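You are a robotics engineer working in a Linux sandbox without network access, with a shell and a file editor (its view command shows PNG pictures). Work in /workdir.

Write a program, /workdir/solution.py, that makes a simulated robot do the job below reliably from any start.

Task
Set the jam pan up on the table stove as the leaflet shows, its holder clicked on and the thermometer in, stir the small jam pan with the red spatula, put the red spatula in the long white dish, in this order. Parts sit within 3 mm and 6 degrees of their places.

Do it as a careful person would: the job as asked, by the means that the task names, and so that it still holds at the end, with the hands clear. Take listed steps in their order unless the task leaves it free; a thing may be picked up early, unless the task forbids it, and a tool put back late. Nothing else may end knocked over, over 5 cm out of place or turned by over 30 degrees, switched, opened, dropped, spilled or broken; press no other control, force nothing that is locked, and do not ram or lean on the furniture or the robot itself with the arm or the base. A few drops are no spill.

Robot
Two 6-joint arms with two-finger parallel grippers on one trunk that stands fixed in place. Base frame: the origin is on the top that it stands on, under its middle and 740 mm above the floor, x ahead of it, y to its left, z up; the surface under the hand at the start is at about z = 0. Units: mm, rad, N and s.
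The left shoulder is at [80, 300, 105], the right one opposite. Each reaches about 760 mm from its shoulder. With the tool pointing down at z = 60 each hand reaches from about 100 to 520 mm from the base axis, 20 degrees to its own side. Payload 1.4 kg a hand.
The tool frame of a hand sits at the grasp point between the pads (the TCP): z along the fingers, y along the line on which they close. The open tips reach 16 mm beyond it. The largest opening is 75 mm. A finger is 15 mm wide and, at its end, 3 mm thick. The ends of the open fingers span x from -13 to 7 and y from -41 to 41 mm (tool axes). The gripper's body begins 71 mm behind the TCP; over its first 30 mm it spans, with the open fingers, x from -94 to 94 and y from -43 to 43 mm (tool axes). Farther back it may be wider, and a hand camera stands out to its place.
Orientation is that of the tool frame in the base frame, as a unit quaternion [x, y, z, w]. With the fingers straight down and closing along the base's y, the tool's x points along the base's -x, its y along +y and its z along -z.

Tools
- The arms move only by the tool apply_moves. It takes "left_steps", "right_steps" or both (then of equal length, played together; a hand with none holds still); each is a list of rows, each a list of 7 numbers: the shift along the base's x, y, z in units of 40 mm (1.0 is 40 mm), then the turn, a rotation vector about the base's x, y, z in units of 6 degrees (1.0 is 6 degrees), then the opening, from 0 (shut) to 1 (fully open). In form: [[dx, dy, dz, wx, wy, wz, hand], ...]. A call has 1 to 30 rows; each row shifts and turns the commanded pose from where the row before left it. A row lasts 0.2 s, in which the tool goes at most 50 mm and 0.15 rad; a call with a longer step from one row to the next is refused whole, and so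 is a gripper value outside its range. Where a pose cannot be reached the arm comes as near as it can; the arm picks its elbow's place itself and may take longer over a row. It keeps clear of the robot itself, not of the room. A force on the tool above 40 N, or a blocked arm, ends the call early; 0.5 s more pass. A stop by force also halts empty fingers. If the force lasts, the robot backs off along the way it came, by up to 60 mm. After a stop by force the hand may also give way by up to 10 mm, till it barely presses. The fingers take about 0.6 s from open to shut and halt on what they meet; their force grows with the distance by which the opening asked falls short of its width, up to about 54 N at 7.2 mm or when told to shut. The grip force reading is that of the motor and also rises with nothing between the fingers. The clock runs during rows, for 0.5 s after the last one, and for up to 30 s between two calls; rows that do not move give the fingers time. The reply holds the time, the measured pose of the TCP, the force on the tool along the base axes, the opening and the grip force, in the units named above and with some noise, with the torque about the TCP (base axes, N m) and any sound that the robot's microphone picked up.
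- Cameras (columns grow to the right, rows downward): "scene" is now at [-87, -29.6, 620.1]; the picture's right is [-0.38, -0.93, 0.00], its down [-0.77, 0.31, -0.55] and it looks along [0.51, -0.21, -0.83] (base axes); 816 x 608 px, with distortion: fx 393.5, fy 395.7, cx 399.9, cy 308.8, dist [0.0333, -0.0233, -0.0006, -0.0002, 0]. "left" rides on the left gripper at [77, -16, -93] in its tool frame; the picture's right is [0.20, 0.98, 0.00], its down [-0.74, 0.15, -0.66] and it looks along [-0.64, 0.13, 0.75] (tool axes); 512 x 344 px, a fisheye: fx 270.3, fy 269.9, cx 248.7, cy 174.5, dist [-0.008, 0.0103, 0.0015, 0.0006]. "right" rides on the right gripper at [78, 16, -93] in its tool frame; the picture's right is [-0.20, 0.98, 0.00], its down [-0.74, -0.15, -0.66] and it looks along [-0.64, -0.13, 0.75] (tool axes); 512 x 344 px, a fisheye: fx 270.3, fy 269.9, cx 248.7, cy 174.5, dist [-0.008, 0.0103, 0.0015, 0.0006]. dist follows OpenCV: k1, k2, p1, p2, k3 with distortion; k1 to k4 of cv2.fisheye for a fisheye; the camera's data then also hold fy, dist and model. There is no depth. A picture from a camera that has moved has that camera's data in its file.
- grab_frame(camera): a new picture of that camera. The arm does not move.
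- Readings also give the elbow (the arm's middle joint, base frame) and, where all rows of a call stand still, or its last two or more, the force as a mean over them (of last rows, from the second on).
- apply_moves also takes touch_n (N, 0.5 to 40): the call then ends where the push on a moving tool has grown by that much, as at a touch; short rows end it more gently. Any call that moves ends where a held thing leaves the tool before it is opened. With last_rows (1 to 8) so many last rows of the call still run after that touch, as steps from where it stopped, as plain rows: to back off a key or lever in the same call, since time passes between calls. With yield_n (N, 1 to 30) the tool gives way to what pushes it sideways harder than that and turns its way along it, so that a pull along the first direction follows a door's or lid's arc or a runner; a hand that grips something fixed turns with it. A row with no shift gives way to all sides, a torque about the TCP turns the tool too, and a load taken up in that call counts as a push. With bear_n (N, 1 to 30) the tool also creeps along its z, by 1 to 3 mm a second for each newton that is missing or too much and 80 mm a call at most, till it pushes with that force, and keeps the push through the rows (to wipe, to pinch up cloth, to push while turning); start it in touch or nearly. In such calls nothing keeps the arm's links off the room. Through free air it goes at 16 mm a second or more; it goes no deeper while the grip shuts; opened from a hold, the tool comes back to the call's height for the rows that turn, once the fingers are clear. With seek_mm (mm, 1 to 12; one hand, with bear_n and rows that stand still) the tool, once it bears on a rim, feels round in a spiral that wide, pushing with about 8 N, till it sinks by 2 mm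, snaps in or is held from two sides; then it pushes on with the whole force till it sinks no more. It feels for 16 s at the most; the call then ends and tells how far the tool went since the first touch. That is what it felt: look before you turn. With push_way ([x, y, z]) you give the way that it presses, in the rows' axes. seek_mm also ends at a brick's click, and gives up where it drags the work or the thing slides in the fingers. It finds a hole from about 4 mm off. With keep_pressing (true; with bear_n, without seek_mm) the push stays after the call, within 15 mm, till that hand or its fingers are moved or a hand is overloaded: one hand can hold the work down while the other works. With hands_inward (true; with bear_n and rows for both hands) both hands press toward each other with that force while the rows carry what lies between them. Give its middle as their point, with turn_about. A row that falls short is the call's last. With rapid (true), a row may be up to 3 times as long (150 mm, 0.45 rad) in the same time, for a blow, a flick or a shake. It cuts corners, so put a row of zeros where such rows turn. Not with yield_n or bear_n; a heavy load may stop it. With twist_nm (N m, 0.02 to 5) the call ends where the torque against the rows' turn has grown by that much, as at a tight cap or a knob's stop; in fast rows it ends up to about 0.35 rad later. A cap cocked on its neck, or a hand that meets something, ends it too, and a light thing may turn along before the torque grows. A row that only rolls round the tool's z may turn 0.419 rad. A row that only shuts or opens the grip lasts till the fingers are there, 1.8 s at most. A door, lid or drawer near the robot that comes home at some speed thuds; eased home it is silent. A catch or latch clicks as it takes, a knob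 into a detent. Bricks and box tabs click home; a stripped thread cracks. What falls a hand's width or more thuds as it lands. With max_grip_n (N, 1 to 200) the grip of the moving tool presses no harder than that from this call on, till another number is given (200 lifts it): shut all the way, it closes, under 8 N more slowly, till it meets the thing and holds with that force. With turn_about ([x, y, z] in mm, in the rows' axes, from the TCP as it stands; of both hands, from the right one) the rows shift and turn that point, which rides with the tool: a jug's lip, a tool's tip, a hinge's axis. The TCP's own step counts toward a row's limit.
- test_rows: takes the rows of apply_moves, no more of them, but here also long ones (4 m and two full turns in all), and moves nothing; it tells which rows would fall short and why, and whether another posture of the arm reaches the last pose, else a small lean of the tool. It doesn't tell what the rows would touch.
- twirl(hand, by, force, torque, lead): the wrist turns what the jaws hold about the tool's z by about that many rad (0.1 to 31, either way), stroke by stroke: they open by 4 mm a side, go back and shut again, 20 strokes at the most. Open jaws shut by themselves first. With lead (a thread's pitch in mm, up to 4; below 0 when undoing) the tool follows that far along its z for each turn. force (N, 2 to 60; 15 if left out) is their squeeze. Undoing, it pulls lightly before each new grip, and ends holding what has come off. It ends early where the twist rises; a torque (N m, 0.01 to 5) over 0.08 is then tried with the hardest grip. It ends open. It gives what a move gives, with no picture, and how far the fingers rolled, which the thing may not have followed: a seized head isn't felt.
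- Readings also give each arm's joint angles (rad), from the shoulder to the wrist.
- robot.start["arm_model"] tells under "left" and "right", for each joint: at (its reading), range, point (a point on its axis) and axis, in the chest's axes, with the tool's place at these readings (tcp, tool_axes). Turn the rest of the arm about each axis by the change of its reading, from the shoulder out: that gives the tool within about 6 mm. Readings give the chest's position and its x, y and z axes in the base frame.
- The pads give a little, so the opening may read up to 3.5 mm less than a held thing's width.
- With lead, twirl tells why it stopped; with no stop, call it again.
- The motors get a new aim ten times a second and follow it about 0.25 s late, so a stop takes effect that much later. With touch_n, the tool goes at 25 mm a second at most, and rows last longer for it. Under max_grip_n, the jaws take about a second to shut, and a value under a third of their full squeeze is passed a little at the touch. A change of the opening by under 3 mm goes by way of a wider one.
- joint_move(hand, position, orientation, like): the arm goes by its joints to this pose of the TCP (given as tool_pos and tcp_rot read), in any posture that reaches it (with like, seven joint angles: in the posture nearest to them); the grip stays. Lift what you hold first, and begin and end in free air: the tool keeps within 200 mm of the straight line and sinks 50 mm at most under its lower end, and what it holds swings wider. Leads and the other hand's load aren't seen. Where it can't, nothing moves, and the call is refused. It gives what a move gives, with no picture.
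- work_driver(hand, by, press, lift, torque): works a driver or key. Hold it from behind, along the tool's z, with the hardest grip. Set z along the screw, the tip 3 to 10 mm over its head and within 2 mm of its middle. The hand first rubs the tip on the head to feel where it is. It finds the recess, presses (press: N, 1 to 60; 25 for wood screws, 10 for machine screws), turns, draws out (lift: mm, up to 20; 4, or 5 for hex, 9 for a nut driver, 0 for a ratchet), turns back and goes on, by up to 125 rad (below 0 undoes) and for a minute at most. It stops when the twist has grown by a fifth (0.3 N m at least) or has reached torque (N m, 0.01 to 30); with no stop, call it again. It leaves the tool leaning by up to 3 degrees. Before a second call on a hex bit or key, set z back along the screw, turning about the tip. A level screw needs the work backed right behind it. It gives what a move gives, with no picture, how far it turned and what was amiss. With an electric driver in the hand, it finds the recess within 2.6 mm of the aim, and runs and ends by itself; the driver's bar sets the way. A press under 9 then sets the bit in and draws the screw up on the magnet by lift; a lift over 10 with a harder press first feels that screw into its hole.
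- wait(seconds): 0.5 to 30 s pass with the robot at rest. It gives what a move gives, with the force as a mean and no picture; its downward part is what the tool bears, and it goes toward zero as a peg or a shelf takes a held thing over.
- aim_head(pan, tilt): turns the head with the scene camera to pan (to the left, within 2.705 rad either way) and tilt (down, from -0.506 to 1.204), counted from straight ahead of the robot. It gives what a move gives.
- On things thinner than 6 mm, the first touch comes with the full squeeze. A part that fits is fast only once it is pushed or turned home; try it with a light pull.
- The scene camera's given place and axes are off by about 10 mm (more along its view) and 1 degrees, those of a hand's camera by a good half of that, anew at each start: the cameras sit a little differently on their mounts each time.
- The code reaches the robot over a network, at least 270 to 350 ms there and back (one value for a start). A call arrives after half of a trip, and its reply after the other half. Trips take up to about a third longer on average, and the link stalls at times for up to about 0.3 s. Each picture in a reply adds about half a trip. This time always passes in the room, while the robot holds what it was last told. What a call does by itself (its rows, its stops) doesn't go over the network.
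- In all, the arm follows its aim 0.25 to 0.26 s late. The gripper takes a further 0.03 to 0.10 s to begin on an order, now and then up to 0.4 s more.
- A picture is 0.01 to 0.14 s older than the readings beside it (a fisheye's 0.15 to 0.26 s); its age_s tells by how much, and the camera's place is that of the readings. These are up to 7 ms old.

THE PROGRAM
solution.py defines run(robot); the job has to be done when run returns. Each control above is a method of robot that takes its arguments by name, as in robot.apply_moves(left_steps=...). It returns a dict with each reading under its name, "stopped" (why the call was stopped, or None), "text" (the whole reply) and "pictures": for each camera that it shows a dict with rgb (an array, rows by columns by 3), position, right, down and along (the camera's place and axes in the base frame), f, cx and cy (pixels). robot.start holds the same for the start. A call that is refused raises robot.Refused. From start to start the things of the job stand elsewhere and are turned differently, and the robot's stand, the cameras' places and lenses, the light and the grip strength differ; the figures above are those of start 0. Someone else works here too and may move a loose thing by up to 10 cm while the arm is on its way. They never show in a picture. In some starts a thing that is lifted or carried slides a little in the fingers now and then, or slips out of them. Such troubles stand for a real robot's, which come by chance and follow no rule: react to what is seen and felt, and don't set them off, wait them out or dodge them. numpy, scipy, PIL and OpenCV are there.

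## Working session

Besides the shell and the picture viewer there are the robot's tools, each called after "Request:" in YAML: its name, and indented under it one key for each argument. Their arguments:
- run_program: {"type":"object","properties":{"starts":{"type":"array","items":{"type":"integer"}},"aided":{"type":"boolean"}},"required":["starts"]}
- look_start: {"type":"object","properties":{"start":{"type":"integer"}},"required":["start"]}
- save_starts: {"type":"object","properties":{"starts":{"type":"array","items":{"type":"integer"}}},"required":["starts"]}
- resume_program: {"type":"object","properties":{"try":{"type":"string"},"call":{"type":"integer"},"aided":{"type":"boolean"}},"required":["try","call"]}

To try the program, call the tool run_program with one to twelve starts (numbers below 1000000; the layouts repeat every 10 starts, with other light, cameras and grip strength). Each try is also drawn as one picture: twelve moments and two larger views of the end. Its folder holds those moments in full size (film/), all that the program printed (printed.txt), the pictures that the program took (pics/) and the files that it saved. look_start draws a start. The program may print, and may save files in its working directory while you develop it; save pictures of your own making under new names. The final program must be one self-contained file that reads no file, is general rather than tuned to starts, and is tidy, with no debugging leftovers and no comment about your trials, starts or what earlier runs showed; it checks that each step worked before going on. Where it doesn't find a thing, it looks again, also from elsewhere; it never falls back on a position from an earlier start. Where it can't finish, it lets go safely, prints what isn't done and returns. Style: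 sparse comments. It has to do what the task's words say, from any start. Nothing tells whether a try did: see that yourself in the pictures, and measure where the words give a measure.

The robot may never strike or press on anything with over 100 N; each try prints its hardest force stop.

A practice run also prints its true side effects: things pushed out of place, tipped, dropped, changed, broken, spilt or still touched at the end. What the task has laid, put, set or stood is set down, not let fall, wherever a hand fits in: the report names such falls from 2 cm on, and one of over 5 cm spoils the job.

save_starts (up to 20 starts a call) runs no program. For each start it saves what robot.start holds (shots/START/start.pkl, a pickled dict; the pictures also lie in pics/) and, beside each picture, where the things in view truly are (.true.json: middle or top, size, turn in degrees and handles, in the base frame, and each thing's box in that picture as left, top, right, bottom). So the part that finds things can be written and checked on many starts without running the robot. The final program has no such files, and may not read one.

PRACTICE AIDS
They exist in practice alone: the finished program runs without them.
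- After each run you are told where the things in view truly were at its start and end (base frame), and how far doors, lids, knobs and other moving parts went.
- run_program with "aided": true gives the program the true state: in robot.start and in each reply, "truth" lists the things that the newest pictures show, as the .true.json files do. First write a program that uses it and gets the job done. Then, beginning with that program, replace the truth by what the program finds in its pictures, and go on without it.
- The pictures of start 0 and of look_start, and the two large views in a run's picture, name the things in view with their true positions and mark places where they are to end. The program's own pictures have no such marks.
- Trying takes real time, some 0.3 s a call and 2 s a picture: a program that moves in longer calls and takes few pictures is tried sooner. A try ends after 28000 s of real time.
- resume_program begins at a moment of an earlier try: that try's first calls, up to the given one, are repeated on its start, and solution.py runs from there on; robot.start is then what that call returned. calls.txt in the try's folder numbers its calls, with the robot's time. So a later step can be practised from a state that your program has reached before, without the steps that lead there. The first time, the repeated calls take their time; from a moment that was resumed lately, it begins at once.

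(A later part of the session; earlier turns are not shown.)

```bash
cd /workdir; ls; ls dev runs; cat dev/kin.py
```

```text
dev
pics
runs
shots
solution.py
start0
tmp
dev:
G.json
base0.py
bun.pkl
bun.py
cam.py
e1.py
e2.py
e3.py
e4.py
e5.py
err.pkl
err.py
err2.py
ffit.py
kin.py
kin0.py
mesh.py
mont.py
mounts.pkl
ov.py
plot.py
pm.py
t.py
util.py
zoom.py

runs:
002_start1
003_start1
004_start9
005_start1
005_start15
005_start3
006_start1
import numpy as np
import cv2
from scipy.spatial.transform import Rotation as Rot

SIDE = {"left": 1.0, "right": -1.0}
Q_LO = np.array([-2.583, -1.536, 0.035, -1.536, 0.035, -2.059])
Q_HI = np.array([3.019, 2.059, 3.054, 1.536, 3.107, 2.059])
UP = np.array([0.0, 0.0, 1.0])


def unit(v):
    v = np.asarray(v, float)
    return v / np.linalg.norm(v, axis=-1, keepdims=True)


def wrap(a):
    return (a + np.pi) % (2 * np.pi) - np.pi


def rot(v):
    return cv2.Rodrigues(np.asarray(v, float))[0]


def rotvec(R):
    return Rot.from_matrix(R).as_rotvec()


def rz(a):
    return rot([0, 0, a])


def pose(R=np.eye(3), p=(0, 0, 0)):
    T = np.eye(4)
    T[:3, :3], T[:3, 3] = R, p
    return T


def inv(T):
    return pose(T[:3, :3].T, -T[:3, :3].T @ T[:3, 3])


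def xf(T, P):
    return np.asarray(P, float) @ T[:3, :3].T + T[:3, 3]


def link_frames(hand, q):
    s = SIDE[hand]
    steps = [([60, 300 * s, 105], [0, 0, -s * q[0]]), ([20, 0, 0], [0, q[1], 0]),
             ([0, 0, 264], [0, q[2] - np.pi / 2, 0]), ([245, 0, 60], [0, q[3], 0]),
             ([74, 0, 0], [0, 0, s * (q[4] - np.pi / 2)]), ([0, 0, 0], [-s * q[5], 0, 0]),
             ([166.3, 0, -44], [0, np.pi / 2, 0])]
    T, out = np.eye(4), []
    for p, w in steps:
        T = T @ pose(rot(w), p)
        out.append(T)
    return out


def fk(hand, q):
    return link_frames(hand, q)[-1]


def ik(hand, T):
    """Joint angles for a tool pose and the least distance to a joint limit (below 0: out of reach)."""
    s = SIDE[hand]
    R = T[:3, :3]
    W = T[:3, 3] - 44 * R[:, 0] - 166.3 * R[:, 2] - [60, 300 * s, 105]
    yaw = np.arctan2(W[1], W[0])
    L = rz(-yaw) @ R
    pitch = np.arctan2(-L[2, 2], L[0, 2])
    side = np.arcsin(np.clip(L[1, 2], -1, 1))
    M = rz(-side) @ rot([0, -pitch, 0]) @ L
    roll = np.arctan2(M[2, 1], M[1, 1])
    x, z = np.hypot(W[0], W[1]) - 20 - 74 * np.cos(pitch), W[2] + 74 * np.sin(pitch)
    a, b, d = 264.0, np.hypot(245, 60), np.hypot(x, z)
    c = (a * a + d * d - b * b) / (2 * a * d)
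    q2 = np.arctan2(x, z) - np.arccos(np.clip(c, -1, 1))
    fore = np.arctan2(-(z - a * np.cos(q2)), x - a * np.sin(q2)) + np.arctan2(60, 245)
    q = np.array([-s * yaw, q2, fore - q2 + np.pi / 2, wrap(pitch - fore), np.pi / 2 + s * side, -s * roll])
    return q, min((q - Q_LO).min(), (Q_HI - q).min(), (a + b - d - 4) / 100)


def down(yaw, p, tilt=0.0):
    """Tool pose that looks along yaw, with the fingers down and raised forward by tilt."""
    return pose(rz(yaw) @ rot([0, np.pi - tilt, 0]), p)
```

```bash
cd /workdir/dev; cat cam.py mesh.py base0.py e5.py util.py
```

```text
class Shot:
    """One picture with its lens; T is the camera's pose in the base frame."""

    def __init__(self, pic, T=None):
        self.rgb = np.ascontiguousarray(pic["rgb"], np.uint8)
        self.f = np.array([pic["f"], pic.get("fy", pic["f"])], float)
        self.c = np.array([pic["cx"], pic["cy"]], float)
        self.k = np.r_[np.asarray(pic.get("dist", []), float), np.zeros(5)][:5]
        self.fisheye = pic.get("model") == "fisheye"
        axes = np.array([pic["right"], pic["down"], pic["along"]], float).T
        self.T = pose(Rot.from_matrix(axes).as_matrix(), pic["position"]) if T is None else T

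    def lens(self, X):
        k = self.k
        if self.fisheye:
            r = np.hypot(X[..., 0], X[..., 1]) + 1e-9
            t = np.arctan2(r, X[..., 2])
            s = np.minimum(t, 1.3) ** 2
            u = X[..., :2] * (t * (1 + s * (k[0] + s * (k[1] + s * (k[2] + s * k[3])))) / r)[..., None]
        else:
            z = np.maximum(X[..., 2], 1e-3)
            x, y = X[..., 0] / z, X[..., 1] / z
            s = np.minimum(x * x + y * y, 2.5)
            g = 1 + s * (k[0] + s * (k[1] + s * k[4]))
            u = np.stack([x * g + 2 * k[2] * x * y + k[3] * (s + 2 * x * x),
                          y * g + 2 * k[3] * x * y + k[2] * (s + 2 * y * y)], -1)
        return u * self.f + self.c

    def unlens(self, uv):
        u = (np.asarray(uv, float) - self.c) / self.f
        v = u.copy()
        for _ in range(9):
            if self.fisheye:
                t = np.linalg.norm(v, axis=-1, keepdims=True) + 1e-12
                X = np.concatenate([v * np.sin(t) / t, np.cos(t)], -1)
            else:
                X = np.concatenate([v, np.ones_like(v[..., :1])], -1)
            v = v + u - (self.lens(X) - self.c) / self.f
        return unit(X)

    def project(self, P):
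        return self.lens(xf(inv(self.T), P))

    def on_plane(self, uv, z):
        d = self.unlens(uv) @ self.T[:3, :3].T
        return self.T[:3, 3] + d * (z - self.T[2, 3]) / np.minimum(d[..., 2:], -1e-3)


class Mesh:
    """Triangles with the edges that a camera can see on them."""

    def __init__(self, pieces):
        tris, ends, normals, paints = [], [], [], []
        for V, F, paint in pieces:
            V, where = np.unique(np.round(V, 4), axis=0, return_inverse=True)
            F = where.ravel()[F]
            N = np.cross(V[F[:, 1]] - V[F[:, 0]], V[F[:, 2]] - V[F[:, 0]])
            keep = np.linalg.norm(N, axis=1) > 1e-6
            F, N = F[keep], N[keep]
            if np.sum(N * V[F[:, 0]]) < 0:
                F, N = F[:, ::-1], -N
            E = np.sort(np.concatenate([F[:, [0, 1]], F[:, [1, 2]], F[:, [2, 0]]]), axis=1)
            order = np.lexsort(E.T)
            E, N = E[order], unit(np.tile(N, (3, 1)))[order]
            i = np.flatnonzero((E[1:] == E[:-1]).all(1) & (np.sum(N[1:] * N[:-1], 1) < 0.9999))
            tris.append(V[F])
            ends.append(V[E[i]])
            normals.append(np.stack([N[i], N[i + 1]], 1))
            paints += [paint] * len(i)
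        self.tris, self.ends, self.normals = np.concatenate(tris), np.concatenate(ends), np.concatenate(normals)
        self.paints = np.array(paints)
        self.sharp = np.sum(self.normals[:, 0] * self.normals[:, 1], 1) < 0.6
        self.corners = np.unique(self.tris.reshape(-1, 3), axis=0)

    def edge_points(self, eye, spacing):
        """Points, directions, outward normals (zero on creases) and paints of the edges that face the eye."""
        a, b = self.ends[:, 0], self.ends[:, 1]
        front = np.einsum("ijk,ik->ij", self.normals, eye - a) > 0
        rim = front[:, 0] != front[:, 1]
        i = np.flatnonzero(rim | (self.sharp & front.all(1)))
        seen = np.linalg.norm(unit(a[i] - eye) - unit(b[i] - eye), axis=1) / spacing
        total = np.r_[0, np.cumsum(seen)]
        at = np.arange(0.5, total[-1])
        k = np.searchsorted(total, at) - 1
        part, i = (at - total[k]) / seen[k], i[k]
        return a[i] + part[:, None] * (b[i] - a[i]), unit(b[i] - a[i]), self.normals[i].sum(1) * rim[i, None], self.paints[i]


def hidden(P, tris, slack=0.6):
    """Which points lie behind a triangle; both are given in the camera's frame."""
    a, b, c = tris[:, 0], tris[:, 1], tris[:, 2]
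    volume = np.sum(a * np.cross(b, c), 1)
    k = volume < -1e-3
    out = np.zeros(len(P), bool)
    if not k.any() or not len(P):
        return out
    rays = unit(tris[k].reshape(-1, 3))
    axis = unit(rays.min(0) + rays.max(0))
    widest = (rays @ axis).min()
    near = unit(P) @ axis >= (widest if widest > 0 else -1)
    Q = (P[near] - slack * unit(P[near])).astype(np.float32)
    u, v, w = (Q @ (np.cross(m[k], n[k]) / volume[k, None]).T.astype(np.float32) for m, n in ((b, c), (c, a), (a, b)))
    out[near] = ((u >= 0) & (v >= 0) & (w >= 0) & (u + v + w > 1)).any(1)
    return out


def loft(sections, paint, closed=False):
    S = np.asarray(sections, float)
    n, m = S.shape[:2]
    i, j = np.meshgrid(np.arange(n if closed else n - 1), np.arange(m), indexing="ij")
    a, b, c, d = (((i + di) % n * m + (j + dj) % m).ravel() for di, dj in ((0, 0), (0, 1), (1, 1), (1, 0)))
    F = [np.c_[a, b, c], np.c_[a, c, d]]
    if not closed:
        k = np.arange(1, m - 1)
        F += [np.c_[0 * k, k + 1, k], np.c_[0 * k, k, k + 1] + (n - 1) * m]
    return S.reshape(-1, 3), np.concatenate(F), paint


def lathe(profile, paint, n=48):
    turns = np.arange(n) * 2 * np.pi / n
    return loft([[(r * np.cos(a), r * np.sin(a), z) for r, z in profile] for a in turns], paint, True)


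def slab(x0, x1, y0, y1, z):
    return [(x0, y0, z), (x1, y0, z), (x1, y1, z), (x0, y1, z)]


def box(x0, x1, y0, y1, z0, z1, paint):
    return loft([slab(x0, x1, y0, y1, z) for z in (z0, z1)], paint)


def rounded(hx, hy, r, z, n=4):
    return [((hx - r) * sx + r * np.cos(a), (hy - r) * sy + r * np.sin(a), z)
            for k, (sx, sy) in enumerate(((1, 1), (-1, 1), (-1, -1), (1, -1)))
            for a in (k + np.linspace(0, 1, n)) * np.pi / 2]


def placed(piece, T):
    return xf(T, piece[0]), piece[1], piece[2]

import pickle, time, os

class Bot:
    def __init__(self, robot):
        self.r = robot
        self.s = robot.start
        self.cmd = {h: self.meas(h) for h in SIDE}
        self.grip = {h: min(1, self.s[h + "_opening"] / 75) for h in SIDE}
        self.log = []

    def meas(self, h):
        return pose(Rot.from_quat(self.s[h + "_tcp_rot"]).as_matrix(), self.s[h + "_tool_pos"])

    def q(self, h):
        return np.array(self.s[h + "_joint angles"])[[0, 1, 3, 4, 5, 6]]

    def move(self, h, T, grip=None, step=40, turn=0.14, **kw):
        if grip is not None:
            self.grip[h] = grip
        A = self.cmd[h]
        d, w = T[:3, 3] - A[:3, 3], rotvec(T[:3, :3] @ A[:3, :3].T)
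        n = int(max(1, np.ceil(np.linalg.norm(d) / step), np.ceil(np.linalg.norm(w) / turn)))
        row = [*(d / n / 40), *(np.degrees(w) / n / 6), self.grip[h]]
        while n > 0:
            self.s = self.r.apply_moves(**{h + "_steps": [[float(x) for x in row]] * min(n, 30)}, **kw)
            n -= 30
        self.cmd[h] = T
        M = self.meas(h)
        print(h, "t", self.s["time"], "cmd", T[:3, 3].round(1), "err", (M[:3, 3] - T[:3, 3]).round(1), np.degrees(rotvec(M[:3, :3] @ T[:3, :3].T)).round(1),
              "F", self.s[h + "_force"], "op", self.s[h + "_opening"], self.s["stopped"], list(self.s["pictures"]), "marg %.2f" % ik(h, T)[1])
        return self.s

    def snap(self, cam, tag=""):
        s = self.r.grab_frame(camera=cam)
        d = dict(self.s)
        d.update(s)
        d["tag"], d["cam"] = tag, cam
        self.log.append(d)
        return s

    def save(self):
        pickle.dump(self.log, open("log.pkl", "wb"))


CAM = {h: pose(np.array([unit([0.2025 * s, 0.979, 0]), np.cross(unit([-0.643, 0.133 * s, 0.755]), unit([0.2025 * s, 0.979, 0])), unit([-0.643, 0.133 * s, 0.755])]).T, [77.7, -16 * s, -93.2]) for h, s in SIDE.items()}


def view(h, target, yaw, tilt, dist, off=0.42):
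    """tool pose so that the target is seen at dist, off rad from the tool's z"""
    T = down(yaw, [0, 0, 0], tilt)
    p = CAM[h][:3, 3] + dist * unit([-np.sin(off), 0.1 * SIDE[h], np.cos(off)])
    T[:3, 3] = np.asarray(target, float) - T[:3, :3] @ p
    return T


def play(b, h, Ts, **kw):
    rows, A = [], b.cmd[h]
    for T in Ts:
        d, w = T[:3, 3] - A[:3, 3], rotvec(T[:3, :3] @ A[:3, :3].T)
        n = int(max(1, np.ceil(np.linalg.norm(d) / 45), np.ceil(np.linalg.norm(w) / 0.145)))
        rows += [[float(x) for x in [*(d / n / 40), *(np.degrees(w) / n / 6), b.grip[h]]]] * n
        A = T
    for i in range(0, len(rows), 30):
        b.s = b.r.apply_moves(**{h + "_steps": rows[i:i + 30]}, **kw)
    b.cmd[h] = T
    M = b.meas(h)
    print(h, "t", b.s["time"], "cmd", T[:3, 3].round(1), "err", (M[:3, 3] - T[:3, 3]).round(1), np.degrees(rotvec(M[:3, :3] @ T[:3, :3].T)).round(1),
          "dq", np.degrees(b.q(h) - ik(h, T)[0]).round(1), "F", b.s[h + "_force"], "op", b.s[h + "_opening"], b.s["stopped"] or '')
    return b.s


def travel(b, h, T, zsafe=150, **kw):
    qa, qb = ik(h, b.cmd[h])[0], ik(h, T)[0]
    pa, pb = b.cmd[h][:3, 3], T[:3, 3]
    n = int(max(3, np.linalg.norm(qb - qa) / 0.12))
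    Ts = []
    for u in np.linspace(0, 1, n + 1)[1:-1]:
        F = fk(h, qa + (qb - qa) * u)
        F[:3, 3] = pa + (pb - pa) * u
        F[2, 3] += max(0, zsafe - F[2, 3]) * min(1, 4 * u, 4 * (1 - u))
        Ts.append(F)
    return play(b, h, Ts + [T, T], **kw)


def views(b, h, P, specs, tag, zsafe=0):
    for sp in specs:
        T = view(h, P, *sp)
        if ik(h, T)[1] > 0:
            travel(b, h, T, zsafe); b.snap(h, tag)
        else: print('skip', tag, sp, ik(h, T))

def both(b, goals):
    rows = {}
    n = int(np.ceil(max(np.linalg.norm(ik(h, goals[h])[0] - ik(h, b.cmd[h])[0]) for h in SIDE) / 0.1))
    for h in SIDE:
        qa, qb = ik(h, b.cmd[h])[0], ik(h, goals[h])[0]
        A = b.cmd[h]; R = []
        for u in list(np.linspace(0, 1, n + 1)[1:]) + [1]:
            T = fk(h, qa + u * (qb - qa))
            R.append([float(x) for x in [*((T[:3, 3] - A[:3, 3]) / 40), *(np.degrees(rotvec(T[:3, :3] @ A[:3, :3].T)) / 6), 1]]); A = T
        rows[h + '_steps'] = R; b.cmd[h] = A
    b.s = b.r.apply_moves(**rows)

def run(robot):
    b = Bot(robot); t0 = time.time(); print('wall', t0)
    try:
        both(b, {h: pose(p=[0, 0, 20]) @ b.cmd[h] for h in SIDE})
        for a, r, z, y, t in [(0,180,240,0,.3),(0.7,200,240,1.0,.3),(0.2,330,220,0.2,.45),(-.35,200,230,-.9,.35)]:
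            both(b, {h: down(-s * y, [60 + r * np.cos(a), s * (300 - r * np.sin(a)), z], t) for h, s in SIDE.items()})
            print(b.s['time'], time.time() - t0, b.s['stopped'])
            for c in ('scene', 'left', 'right'):
                b.snap(c, 'survey'); b.log[-1]['cmd'] = dict(b.cmd)
            print(time.time() - t0)
    finally:
        b.save()
import pickle,sys,json,glob
exec(open('/workdir/dev/kin.py').read());exec(open('/workdir/dev/cam.py').read())
from mont import grid,bgr,lab
from scipy.optimize import least_squares
np.set_printoptions(precision=2,suppress=True,linewidth=170)
def corners(t):
    s=np.array(t['size'])/2
    C=np.array([[a,b,c] for a in(-1,1) for b in (-1,1) for c in (-1,1)])*s
    c=np.array(t['centre'],float); c[2]=np.mean(t['foot_top_z'])
    return C@(rz(np.radians(t['yaw']))@rot([-np.radians(t['tilt']),0,0])).T+c
def delta(x): return pose(rot(np.radians(x[3:6])),x[:3])
def six(T): return np.r_[T[:3,3],np.degrees(rotvec(T[:3,:3]))]
```

```bash
cd /workdir/dev; cat pm.py; cat G.json
```

```text
from util import *
exec(open('/workdir/dev/mesh.py').read())
import os
G=dict(st_h=120,st_z0=4,st_z=53,st_p=113,st_top=55,ring_i=90,ring_i2=92,ring_o=95,ring_h=4,stub_r=9,stub_r2=8,stub_h=7,pin_y=25,pin_r=2.5,pin_top=71,
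 cr_r=28,cr_hole=10,cr_h=16,cr_ho=15,cr_nw=5,cr_ny=21,
 lid_r=27,lid_z=9,lid_ze=15,
 su_o=88,su_i=82,su_h=6,su_w=3,su_in=36,su_z=33,su_zb=27,su_t=43,su_t0=79,su_t1=85,su_po=88,su_pi=82,
 pan_r0=76,pan_r1=80,pan_h=75,pan_w=3,ha_z=66,ha_x=109.5,ha_y0=27,ha_y1=22,ha_r=4,
 ho_x=18,ho_xi=15,ho_y0=-14,ho_y1=-11.5,ho_y2=-1.5,ho_y3=1,ho_y4=14,ho_l=9.5,ho_z=28,ho_bx=9,ho_bz=32,ho_by=2,ho_cz=18,ho_ly=10,ho_lz=2,
 th_w=14,th_t=4,th_hz=170,th_hw=15,th_ht=6,th_tw=9,th_tz=10,
 sp_w=26,sp_bz=80,sp_hw=9,sp_ht=4,sp_sz=55,sp_nw=11,
 tb_x=140,tb_y=165,pb_x=140,pb_y=175)
if os.path.exists('/workdir/dev/G.json'): G.update(json.load(open('/workdir/dev/G.json')))
class NS:
    def __init__(s,d): s.d=d; s.used=set()
    def __getattr__(s,k): s.used.add(k); return s.d[k]
def stove(g):
    t=g.st_top
    return Mesh([loft([rounded(g.st_h,g.st_h,6,g.st_z0),rounded(g.st_h,g.st_h,6,g.st_z-5),rounded(g.st_h-1.5,g.st_h-1.5,4.5,g.st_z-1.5),rounded(g.st_h-5,g.st_h-5,1,g.st_z)],'cream'),
      box(-g.st_p,g.st_p,-g.st_p,g.st_p,40,t,'plate'),
      lathe([(g.ring_i,t+.01),(g.ring_o,t+.01),(g.ring_o,t+g.ring_h),(g.ring_i2,t+g.ring_h)],'ring'),
      lathe([(0,t),(g.stub_r,t),(g.stub_r,t+g.stub_h-2.6),(g.stub_r2,t+g.stub_h),(0,t+g.stub_h)],'stub',24),
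      placed(lathe([(0,t),(g.pin_r,t),(g.pin_r,g.pin_top-4),(1,g.pin_top),(0,g.pin_top)],'pin',10),pose(p=[0,-g.pin_y,0]))])
def crown(g):
    a0=np.arcsin(g.cr_nw/g.cr_r)
    out=[(0,-g.cr_ny),(g.cr_nw*.7,-g.cr_ny),(g.cr_nw,-g.cr_ny)]+[(g.cr_r*np.sin(a),-g.cr_r*np.cos(a)) for a in np.linspace(a0,2*np.pi-a0,37)]+[(-g.cr_nw,-g.cr_ny),(-g.cr_nw*.7,-g.cr_ny)]
    inn=np.r_[0,.25,.5,np.linspace(.6,2*np.pi-.6,37),-.5,-.25]
    S=[]
    for o,a in zip(out,inn):
        i=(g.cr_hole*np.sin(a),-g.cr_hole*np.cos(a))
        S.append([(*i,0),(*o,0),(*o,g.cr_ho),(*i,g.cr_h)])
    return Mesh([loft(S,'brass',True)])
def lid(g):
    return Mesh([lathe([(0,0),(9,0),(9,g.lid_z),(g.lid_r-1,g.lid_z),(g.lid_r,g.lid_z+1),(g.lid_r,g.lid_ze-1),(g.lid_r-1,g.lid_ze),(0,16)],'black',36)])
def support(g):
    w=g.su_w
    sec=lambda a,b:[(a[0],-w,a[1]),(a[0],w,a[1]),(b[0],w,b[1]),(b[0],-w,b[1])]
    prong=loft([sec((g.su_pi,3),(g.su_po,3)),sec((g.su_pi,g.su_zb),(g.su_po,g.su_z)),sec((g.su_in,g.su_zb),(g.su_in,g.su_z))],'black')
    tip=loft([slab(g.su_t0,g.su_po,-w,w,g.su_z),slab(g.su_t1,g.su_po,-w,w,g.su_t)],'black')
    return Mesh([lathe([(g.su_i,0),(g.su_o,0),(g.su_o,g.su_h),(g.su_i,g.su_h)],'black')]+[placed(p,pose(rz((k+.5)*np.pi/2))) for k in range(4) for p in (prong,tip)])
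def pan(g):
    path=np.array([(72,-g.ha_y0),(g.ha_x-6,-g.ha_y1),(g.ha_x-1.8,-g.ha_y1+2.2),(g.ha_x,-g.ha_y1+6)]);path=np.r_[path,path[::-1]*[1,-1]]
    t=unit(np.diff(path,axis=0));t=unit(np.r_[t[:1],t[1:]+t[:-1],t[-1:]])
    h=loft([[(x+g.ha_r*np.cos(a)*ty,y-g.ha_r*np.cos(a)*tx,g.ha_z+g.ha_r*np.sin(a)) for a in np.arange(10)*np.pi/5] for (x,y),(tx,ty) in zip(path,t)],'purple')
    return Mesh([lathe([(0,0),(g.pan_r0-3,0),(g.pan_r0,3),(g.pan_r1,g.pan_h),(g.pan_r1-g.pan_w,g.pan_h),(g.pan_r0-g.pan_w,8),(g.pan_r0-g.pan_w-4,4),(0,4)],'purple'),h,placed(h,pose(rz(np.pi)))])
def holder(g):
    half=[((g.ho_l,g.ho_y0),(g.ho_l,g.ho_y1)),((g.ho_x,g.ho_y0),(g.ho_xi,g.ho_y1)),((g.ho_x,g.ho_y3),(g.ho_xi,g.ho_y2))]
    half=np.array(half);half=np.r_[half,half[::-1]*[-1,1]]
    w=g.ho_bx
    sec=lambda a,b:[(-w,*a),(w,*a),(w,*b),(-w,*b)]
    return Mesh([loft([[(*a,0),(*b,0),(*b,g.ho_z),(*a,g.ho_z)] for a,b in half],'red'),
       loft([sec((g.ho_by,g.ho_cz),(g.ho_by,g.ho_bz)),sec((g.ho_ly,g.ho_cz),(g.ho_y4,g.ho_bz)),sec((g.ho_y4-1.5,g.ho_lz),(g.ho_y4,g.ho_lz))],'red')])
def thermo(g):
    s=lambda w,t,z:slab(-w,w,-t,t,z)
    return Mesh([loft([s(g.th_tw,1.5,0),s(g.th_w,g.th_t,g.th_tz),s(g.th_w,g.th_t,180)],'steel'),loft([s(g.th_hw,g.th_ht,g.th_hz),s(g.th_hw,g.th_ht,205)],'black')])
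def spatula(g):
    s=lambda w,t,z:[(w*np.cos(a),t*np.sin(a),z) for a in np.arange(12)*np.pi/6]
    return Mesh([loft([s(g.sp_w-7,1,0),s(g.sp_w-1,1.5,7),s(g.sp_w,3,g.sp_sz),s(g.sp_nw,5,g.sp_bz)],'red'),loft([s(g.sp_hw,g.sp_ht,70),s(g.sp_hw,g.sp_ht,243),s(g.sp_hw-5,g.sp_ht-1,250)],'white')])
def tboard(g): return Mesh([box(-g.tb_x,g.tb_x,-g.tb_y,g.tb_y,0,10,'wood')])
def pboard(g): return Mesh([box(-g.pb_x,g.pb_x,-g.pb_y,g.pb_y,0,10,'wood')])
B={'stove':(stove,'table stove',[0,-6,35.5]),'crown':(crown,'brass burner crown',[0,1,8]),'lid':(lid,'small burner lid',[0,0,8]),'support':(support,'pan support',[0,0,21.5]),
   'pan':(pan,'small jam pan',[0,2.5,37.5]),'holder':(holder,'thermometer holder',[0,0,16]),'thermo':(thermo,'sugar thermometer',[0,0,102.5]),'spatula':(spatula,'red spatula',[0,0,125]),
   'tboard':(tboard,'tool board',[0,0,20]),'pboard':(pboard,'pan board',[0,0,5])}
def truth_poses(tr):
    tr={t['name']:t for t in tr};out={}
    for n,(f,name,c) in B.items():
        if name not in tr: continue
        t=tr[name];p=np.array(t['centre'],float);p[2]=np.mean(t['foot_top_z'])
        R=rz(np.radians(t['yaw']))@rot([np.radians(t['tilt'])*(1 if n=='holder' else -1),0,0])
        out[n]=pose(R,p-R@c)
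    return out
def draw(sh,objs,M,k=2,g=.7):
    im=cv2.resize((255*(sh.rgb[:,:,::-1]/255.)**g).astype(np.uint8),None,fx=k,fy=k,interpolation=cv2.INTER_CUBIC)
    C={n:inv(sh.T)@T for n,T in objs.items()}
    for n,T in C.items():
        P=xf(T,M[n].edge_points(inv(T)[:3,3],5/k/sh.f[0])[0])
        for m in C: P=P[~hidden(P,xf(C[m],M[m].tris))]
        P=P[P[:,2]>0]
        for u in (sh.lens(P)+.5)*k-.5:
            if abs(u).max()<9000: cv2.circle(im,tuple((u*16).astype(int)),8,(0,255,0),-1,cv2.LINE_AA,4)
    return im
if __name__=='__main__':
    M={n:b[0](NS(G)) for n,b in B.items()}
    L=pickle.load(open('/workdir/runs/005_start3/log.pkl','rb'))
    O=truth_poses(L[0]['truth'])
    cv2.imwrite('/workdir/tmp/a.png',grid([lab(draw(Shot(L[i]['pictures'][L[i]['cam']]),O,M,1)[::-1,::-1],i) for i in [8,12,20,44,50,60]],3))

for k,v in dict(f_x=6.5,f_xb=-5,f_z=15.5,f_t=2.9,f_kx=6.5,f_ky=7.7,f_kz=-13,f_sx=3,f_sy=27,f_sz=-50,f_bx=-45,f_y=0.0,f_y2=0.0).items(): G.setdefault(k,v)
def finger(g,s):
    back=lambda z:g.f_xb+(g.f_bx-g.f_xb)*(g.f_z-z)/(g.f_z+38)
    yi=lambda z:g.f_y+(g.f_y2-g.f_y)*(g.f_z-z)/(g.f_z+38)
    sec=lambda x,y,z:[(g.f_x,s*yi(z),z),(x,s*y,z),(back(z)+2,s*y*.6,z),(back(z),s*yi(z),z)]
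    return Mesh([loft([sec(g.f_x,g.f_t,g.f_z),sec(g.f_kx,g.f_ky,g.f_kz),sec(g.f_sx,g.f_sy,g.f_sz),sec(g.f_sx,g.f_sy,-75)],'black')])
B['fa']=(lambda g:finger(g,1),None,None);B['fb']=(lambda g:finger(g,-1),None,None)
BODY=Mesh([box(-80,14,-75,75,-130,-58,'none')])
MOUNT={'left':delta([77.5,-16,-93.2,-34.34,-28.04,74.67]),'right':delta([77.5,16,-93.2,-29.51,-36.3,96.8])}
def fingers(op): return {'fa':pose(p=[0,op/2,0]),'fb':pose(p=[0,-op/2,0])}
def labim(sh):
    if not hasattr(sh,'lab'): sh.lab=cv2.GaussianBlur(cv2.cvtColor(sh.rgb.astype(np.float32)/255,cv2.COLOR_RGB2Lab),(0,0),0.6).astype(np.float16)
    return sh.lab.astype(np.float32)
def samples(sh,C,M,names,px=4,extra=None,mask=None):
    "C: poses in the camera frame"
    out={}
    tris={m:xf(C[m],M[m].tris) for m in C}
    if extra is not None: tris['x']=extra
    H,W=sh.rgb.shape[:2]
    for n in names:
        T=C[n]
        P,D,N,pa=M[n].edge_points(inv(T)[:3,3],px/sh.f[0])
        X=xf(T,P);uv=sh.lens(X)
        k=np.flatnonzero((X[:,2]>20)&(uv>4).all(1)&(uv<[W-5,H-5]).all(1)&((np.linalg.norm(uv-sh.c,axis=1)<280)|(not sh.fisheye)))
        if mask is not None: k=k[~mask[uv[k,1].astype(int),uv[k,0].astype(int)]]
        for m in tris: k=k[~hidden(X[k],tris[m])]
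        if len(k)<3: continue
        X=X[k];uv=uv[k]
        Jp=np.stack([(sh.lens(X+e*.01)-uv)/.01 for e in np.eye(3)],-1)
        t=unit(np.einsum('ijk,ik->ij',Jp,D[k]@T[:3,:3].T));nn=np.c_[-t[:,1],t[:,0]]
        g=np.einsum('ij,ijk->ik',nn,Jp)
        s=np.where(np.sum(g*(N[k]@T[:3,:3].T),1)<0,-1,1)[:,None]
        out[n]=dict(P=P[k],X=X,uv=uv,n=nn*s,g=g*s,paint=pa[k],rim=np.abs(N[k]).sum(1)>0,D=D[k])
    return out
def profile(sh,uv,n,S):
    s=np.arange(-S-1,S+1.01,.5);t=np.c_[n[:,1],-n[:,0]];im=labim(sh)
    V=0
    for o in (-1.2,0,1.2):
        m=(uv[:,None]+s[None,:,None]*n[:,None]+o*t[:,None]).astype(np.float32)
        V=V+cv2.remap(im,m[...,0],m[...,1],cv2.INTER_CUBIC,borderMode=cv2.BORDER_REPLICATE)/3
    return (V[:,4:]+V[:,3:-1]-V[:,1:-3]-V[:,:-4])/3
def peaks(R,S,sig,thr=1.0):
    s=np.arange(-S,S+.01,.5)
    ok=(R[:,1:-1]>=R[:,:-2])&(R[:,1:-1]>R[:,2:])&(R[:,1:-1]>thr)
    sc=ok*np.sqrt(np.abs(R[:,1:-1]))*np.exp(-.5*(s[1:-1]/sig)**2)
    j=sc.argmax(1)+1;i=np.arange(len(R))
    a,b,c=R[i,j-1],R[i,j],R[i,j+1]
    return s[j]+.25*(a-c)/np.minimum(a-2*b+c,-1e-6)*(sc.max(1)>0),b*(sc.max(1)>0)
from scipy.ndimage import gaussian_filter1d,maximum_filter1d
def cem(R,S,J,sd,rng,n=1500,its=7):
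    R=R/(R+3)
    mu=np.zeros(J.shape[1]);Lc=np.diag(sd);i=np.arange(len(R))[:,None]
    for it in range(its):
        spread=np.sqrt(np.mean(np.sum((J@Lc)**2,1)))
        w=max(spread*.5,.5)
        Rs=gaussian_filter1d(maximum_filter1d(R,int(w)*2+1,axis=1),w,axis=1);Rs[:,[0,-1]]=Rs.mean(1)[:,None]
        x=mu[:,None]+Lc@rng.normal(size=(len(mu),n))
        sc=Rs[i,np.clip(np.rint((J@x+S)*2).astype(int),0,R.shape[1]-1)].mean(0)-.001*((x/sd[:,None])**2).sum(0)
        e=x[:,np.argsort(-sc)[:n//25]];mu=e.mean(1);Lc=np.linalg.cholesky(np.cov(e)*1.2+1e-8*np.eye(len(mu)))
    return mu,sc.max()
def cat(S,k): return np.concatenate([s[k] for s in S.values()])
def Jcam(X,g): return -np.c_[g,np.cross(X,g)*np.pi/180]
def dgeom(name,M,P,free):
    "derivative of edge points wrt geometry parameters"
    from scipy.spatial import cKDTree
    a,b=M.ends[:,0],M.ends[:,1]
    if not hasattr(M,'dd'):
        M.dd={};ns=NS(G);B[name][0](ns)
        for k in ns.used&set(free):
            m2=B[name][0](NS({**G,k:G[k]+.02}));tree=cKDTree(m2.corners)
            M.dd[k]=(m2.corners[tree.query(M.ends)[1]]-M.ends)/.02
        ln=np.linalg.norm(b-a,axis=1);nn=np.ceil(ln/.3).astype(int)
        M.ei=np.repeat(np.arange(len(a)),nn);M.ef=np.concatenate([(np.arange(n)+.5)/n for n in nn])
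        M.tree=cKDTree(a[M.ei]+M.ef[:,None]*(b-a)[M.ei])
    j=M.tree.query(P)[1];i,f=M.ei[j],M.ef[j][:,None]
    return {k:d[i,0]*(1-f)+d[i,1]*f for k,d in M.dd.items()}
def saveG(): json.dump({k:round(float(v),2) for k,v in G.items()},open('/workdir/dev/G.json','w'))
{"st_h": 120.44, "st_z0": 4.0, "st_z": 52.14, "st_p": 111.12, "st_top": 55.77, "ring_i": 90.97, "ring_i2": 92.07, "ring_o": 94.2, "ring_h": 2.97, "stub_r": 9.0, "stub_r2": 8.41, "stub_h": 9.34, "pin_y": 24.88, "pin_r": 2.19, "pin_top": 72.76, "cr_r": 28.83, "cr_hole": 10.55, "cr_h": 16.62, "cr_ho": 16.4, "cr_nw": 5.88, "cr_ny": 20.17, "lid_r": 26.35, "lid_z": 6.31, "lid_ze": 14.7, "su_o": 87.97, "su_i": 80.93, "su_h": 7.83, "su_w": 2.84, "su_in": 36.51, "su_z": 35.4, "su_zb": 28.94, "su_t": 42.88, "su_t0": 79.86, "su_t1": 85.19, "su_po": 86.54, "su_pi": 82.37, "pan_r0": 75.38, "pan_r1": 77.9, "pan_h": 75.53, "pan_w": 3.15, "ha_z": 67.67, "ha_x": 105.86, "ha_y0": 29.09, "ha_y1": 23.57, "ha_r": 4.2, "ho_x": 17.92, "ho_xi": 14.95, "ho_y0": -14.09, "ho_y1": -11.26, "ho_y2": -1.37, "ho_y3": 1.72, "ho_y4": 13.64, "ho_l": 9.14, "ho_z": 28.26, "ho_bx": 8.95, "ho_bz": 32.15, "ho_by": 1.97, "ho_cz": 16.77, "ho_ly": 9.41, "ho_lz": 2.15, "th_w": 13.91, "th_t": 3.13, "th_hz": 168.47, "th_hw": 13.83, "th_ht": 4.43, "th_tw": 8.37, "th_tz": 10.77, "sp_w": 26.39, "sp_bz": 79.78, "sp_hw": 9.18, "sp_ht": 4.08, "sp_sz": 58.35, "sp_nw": 12.28, "tb_x": 139.54, "tb_y": 164.57, "pb_x": 139.24, "pb_y": 174.49, "f_x": 6.97, "f_xb": -5.82, "f_z": 14.83, "f_t": 2.69, "f_kx": 6.85, "f_ky": 7.53, "f_kz": -11.82, "f_sx": 6.9, "f_sy": 24.74, "f_sz": -53.28, "f_bx": -52.7, "f_y": -0.08, "f_y2": 2.28}
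```

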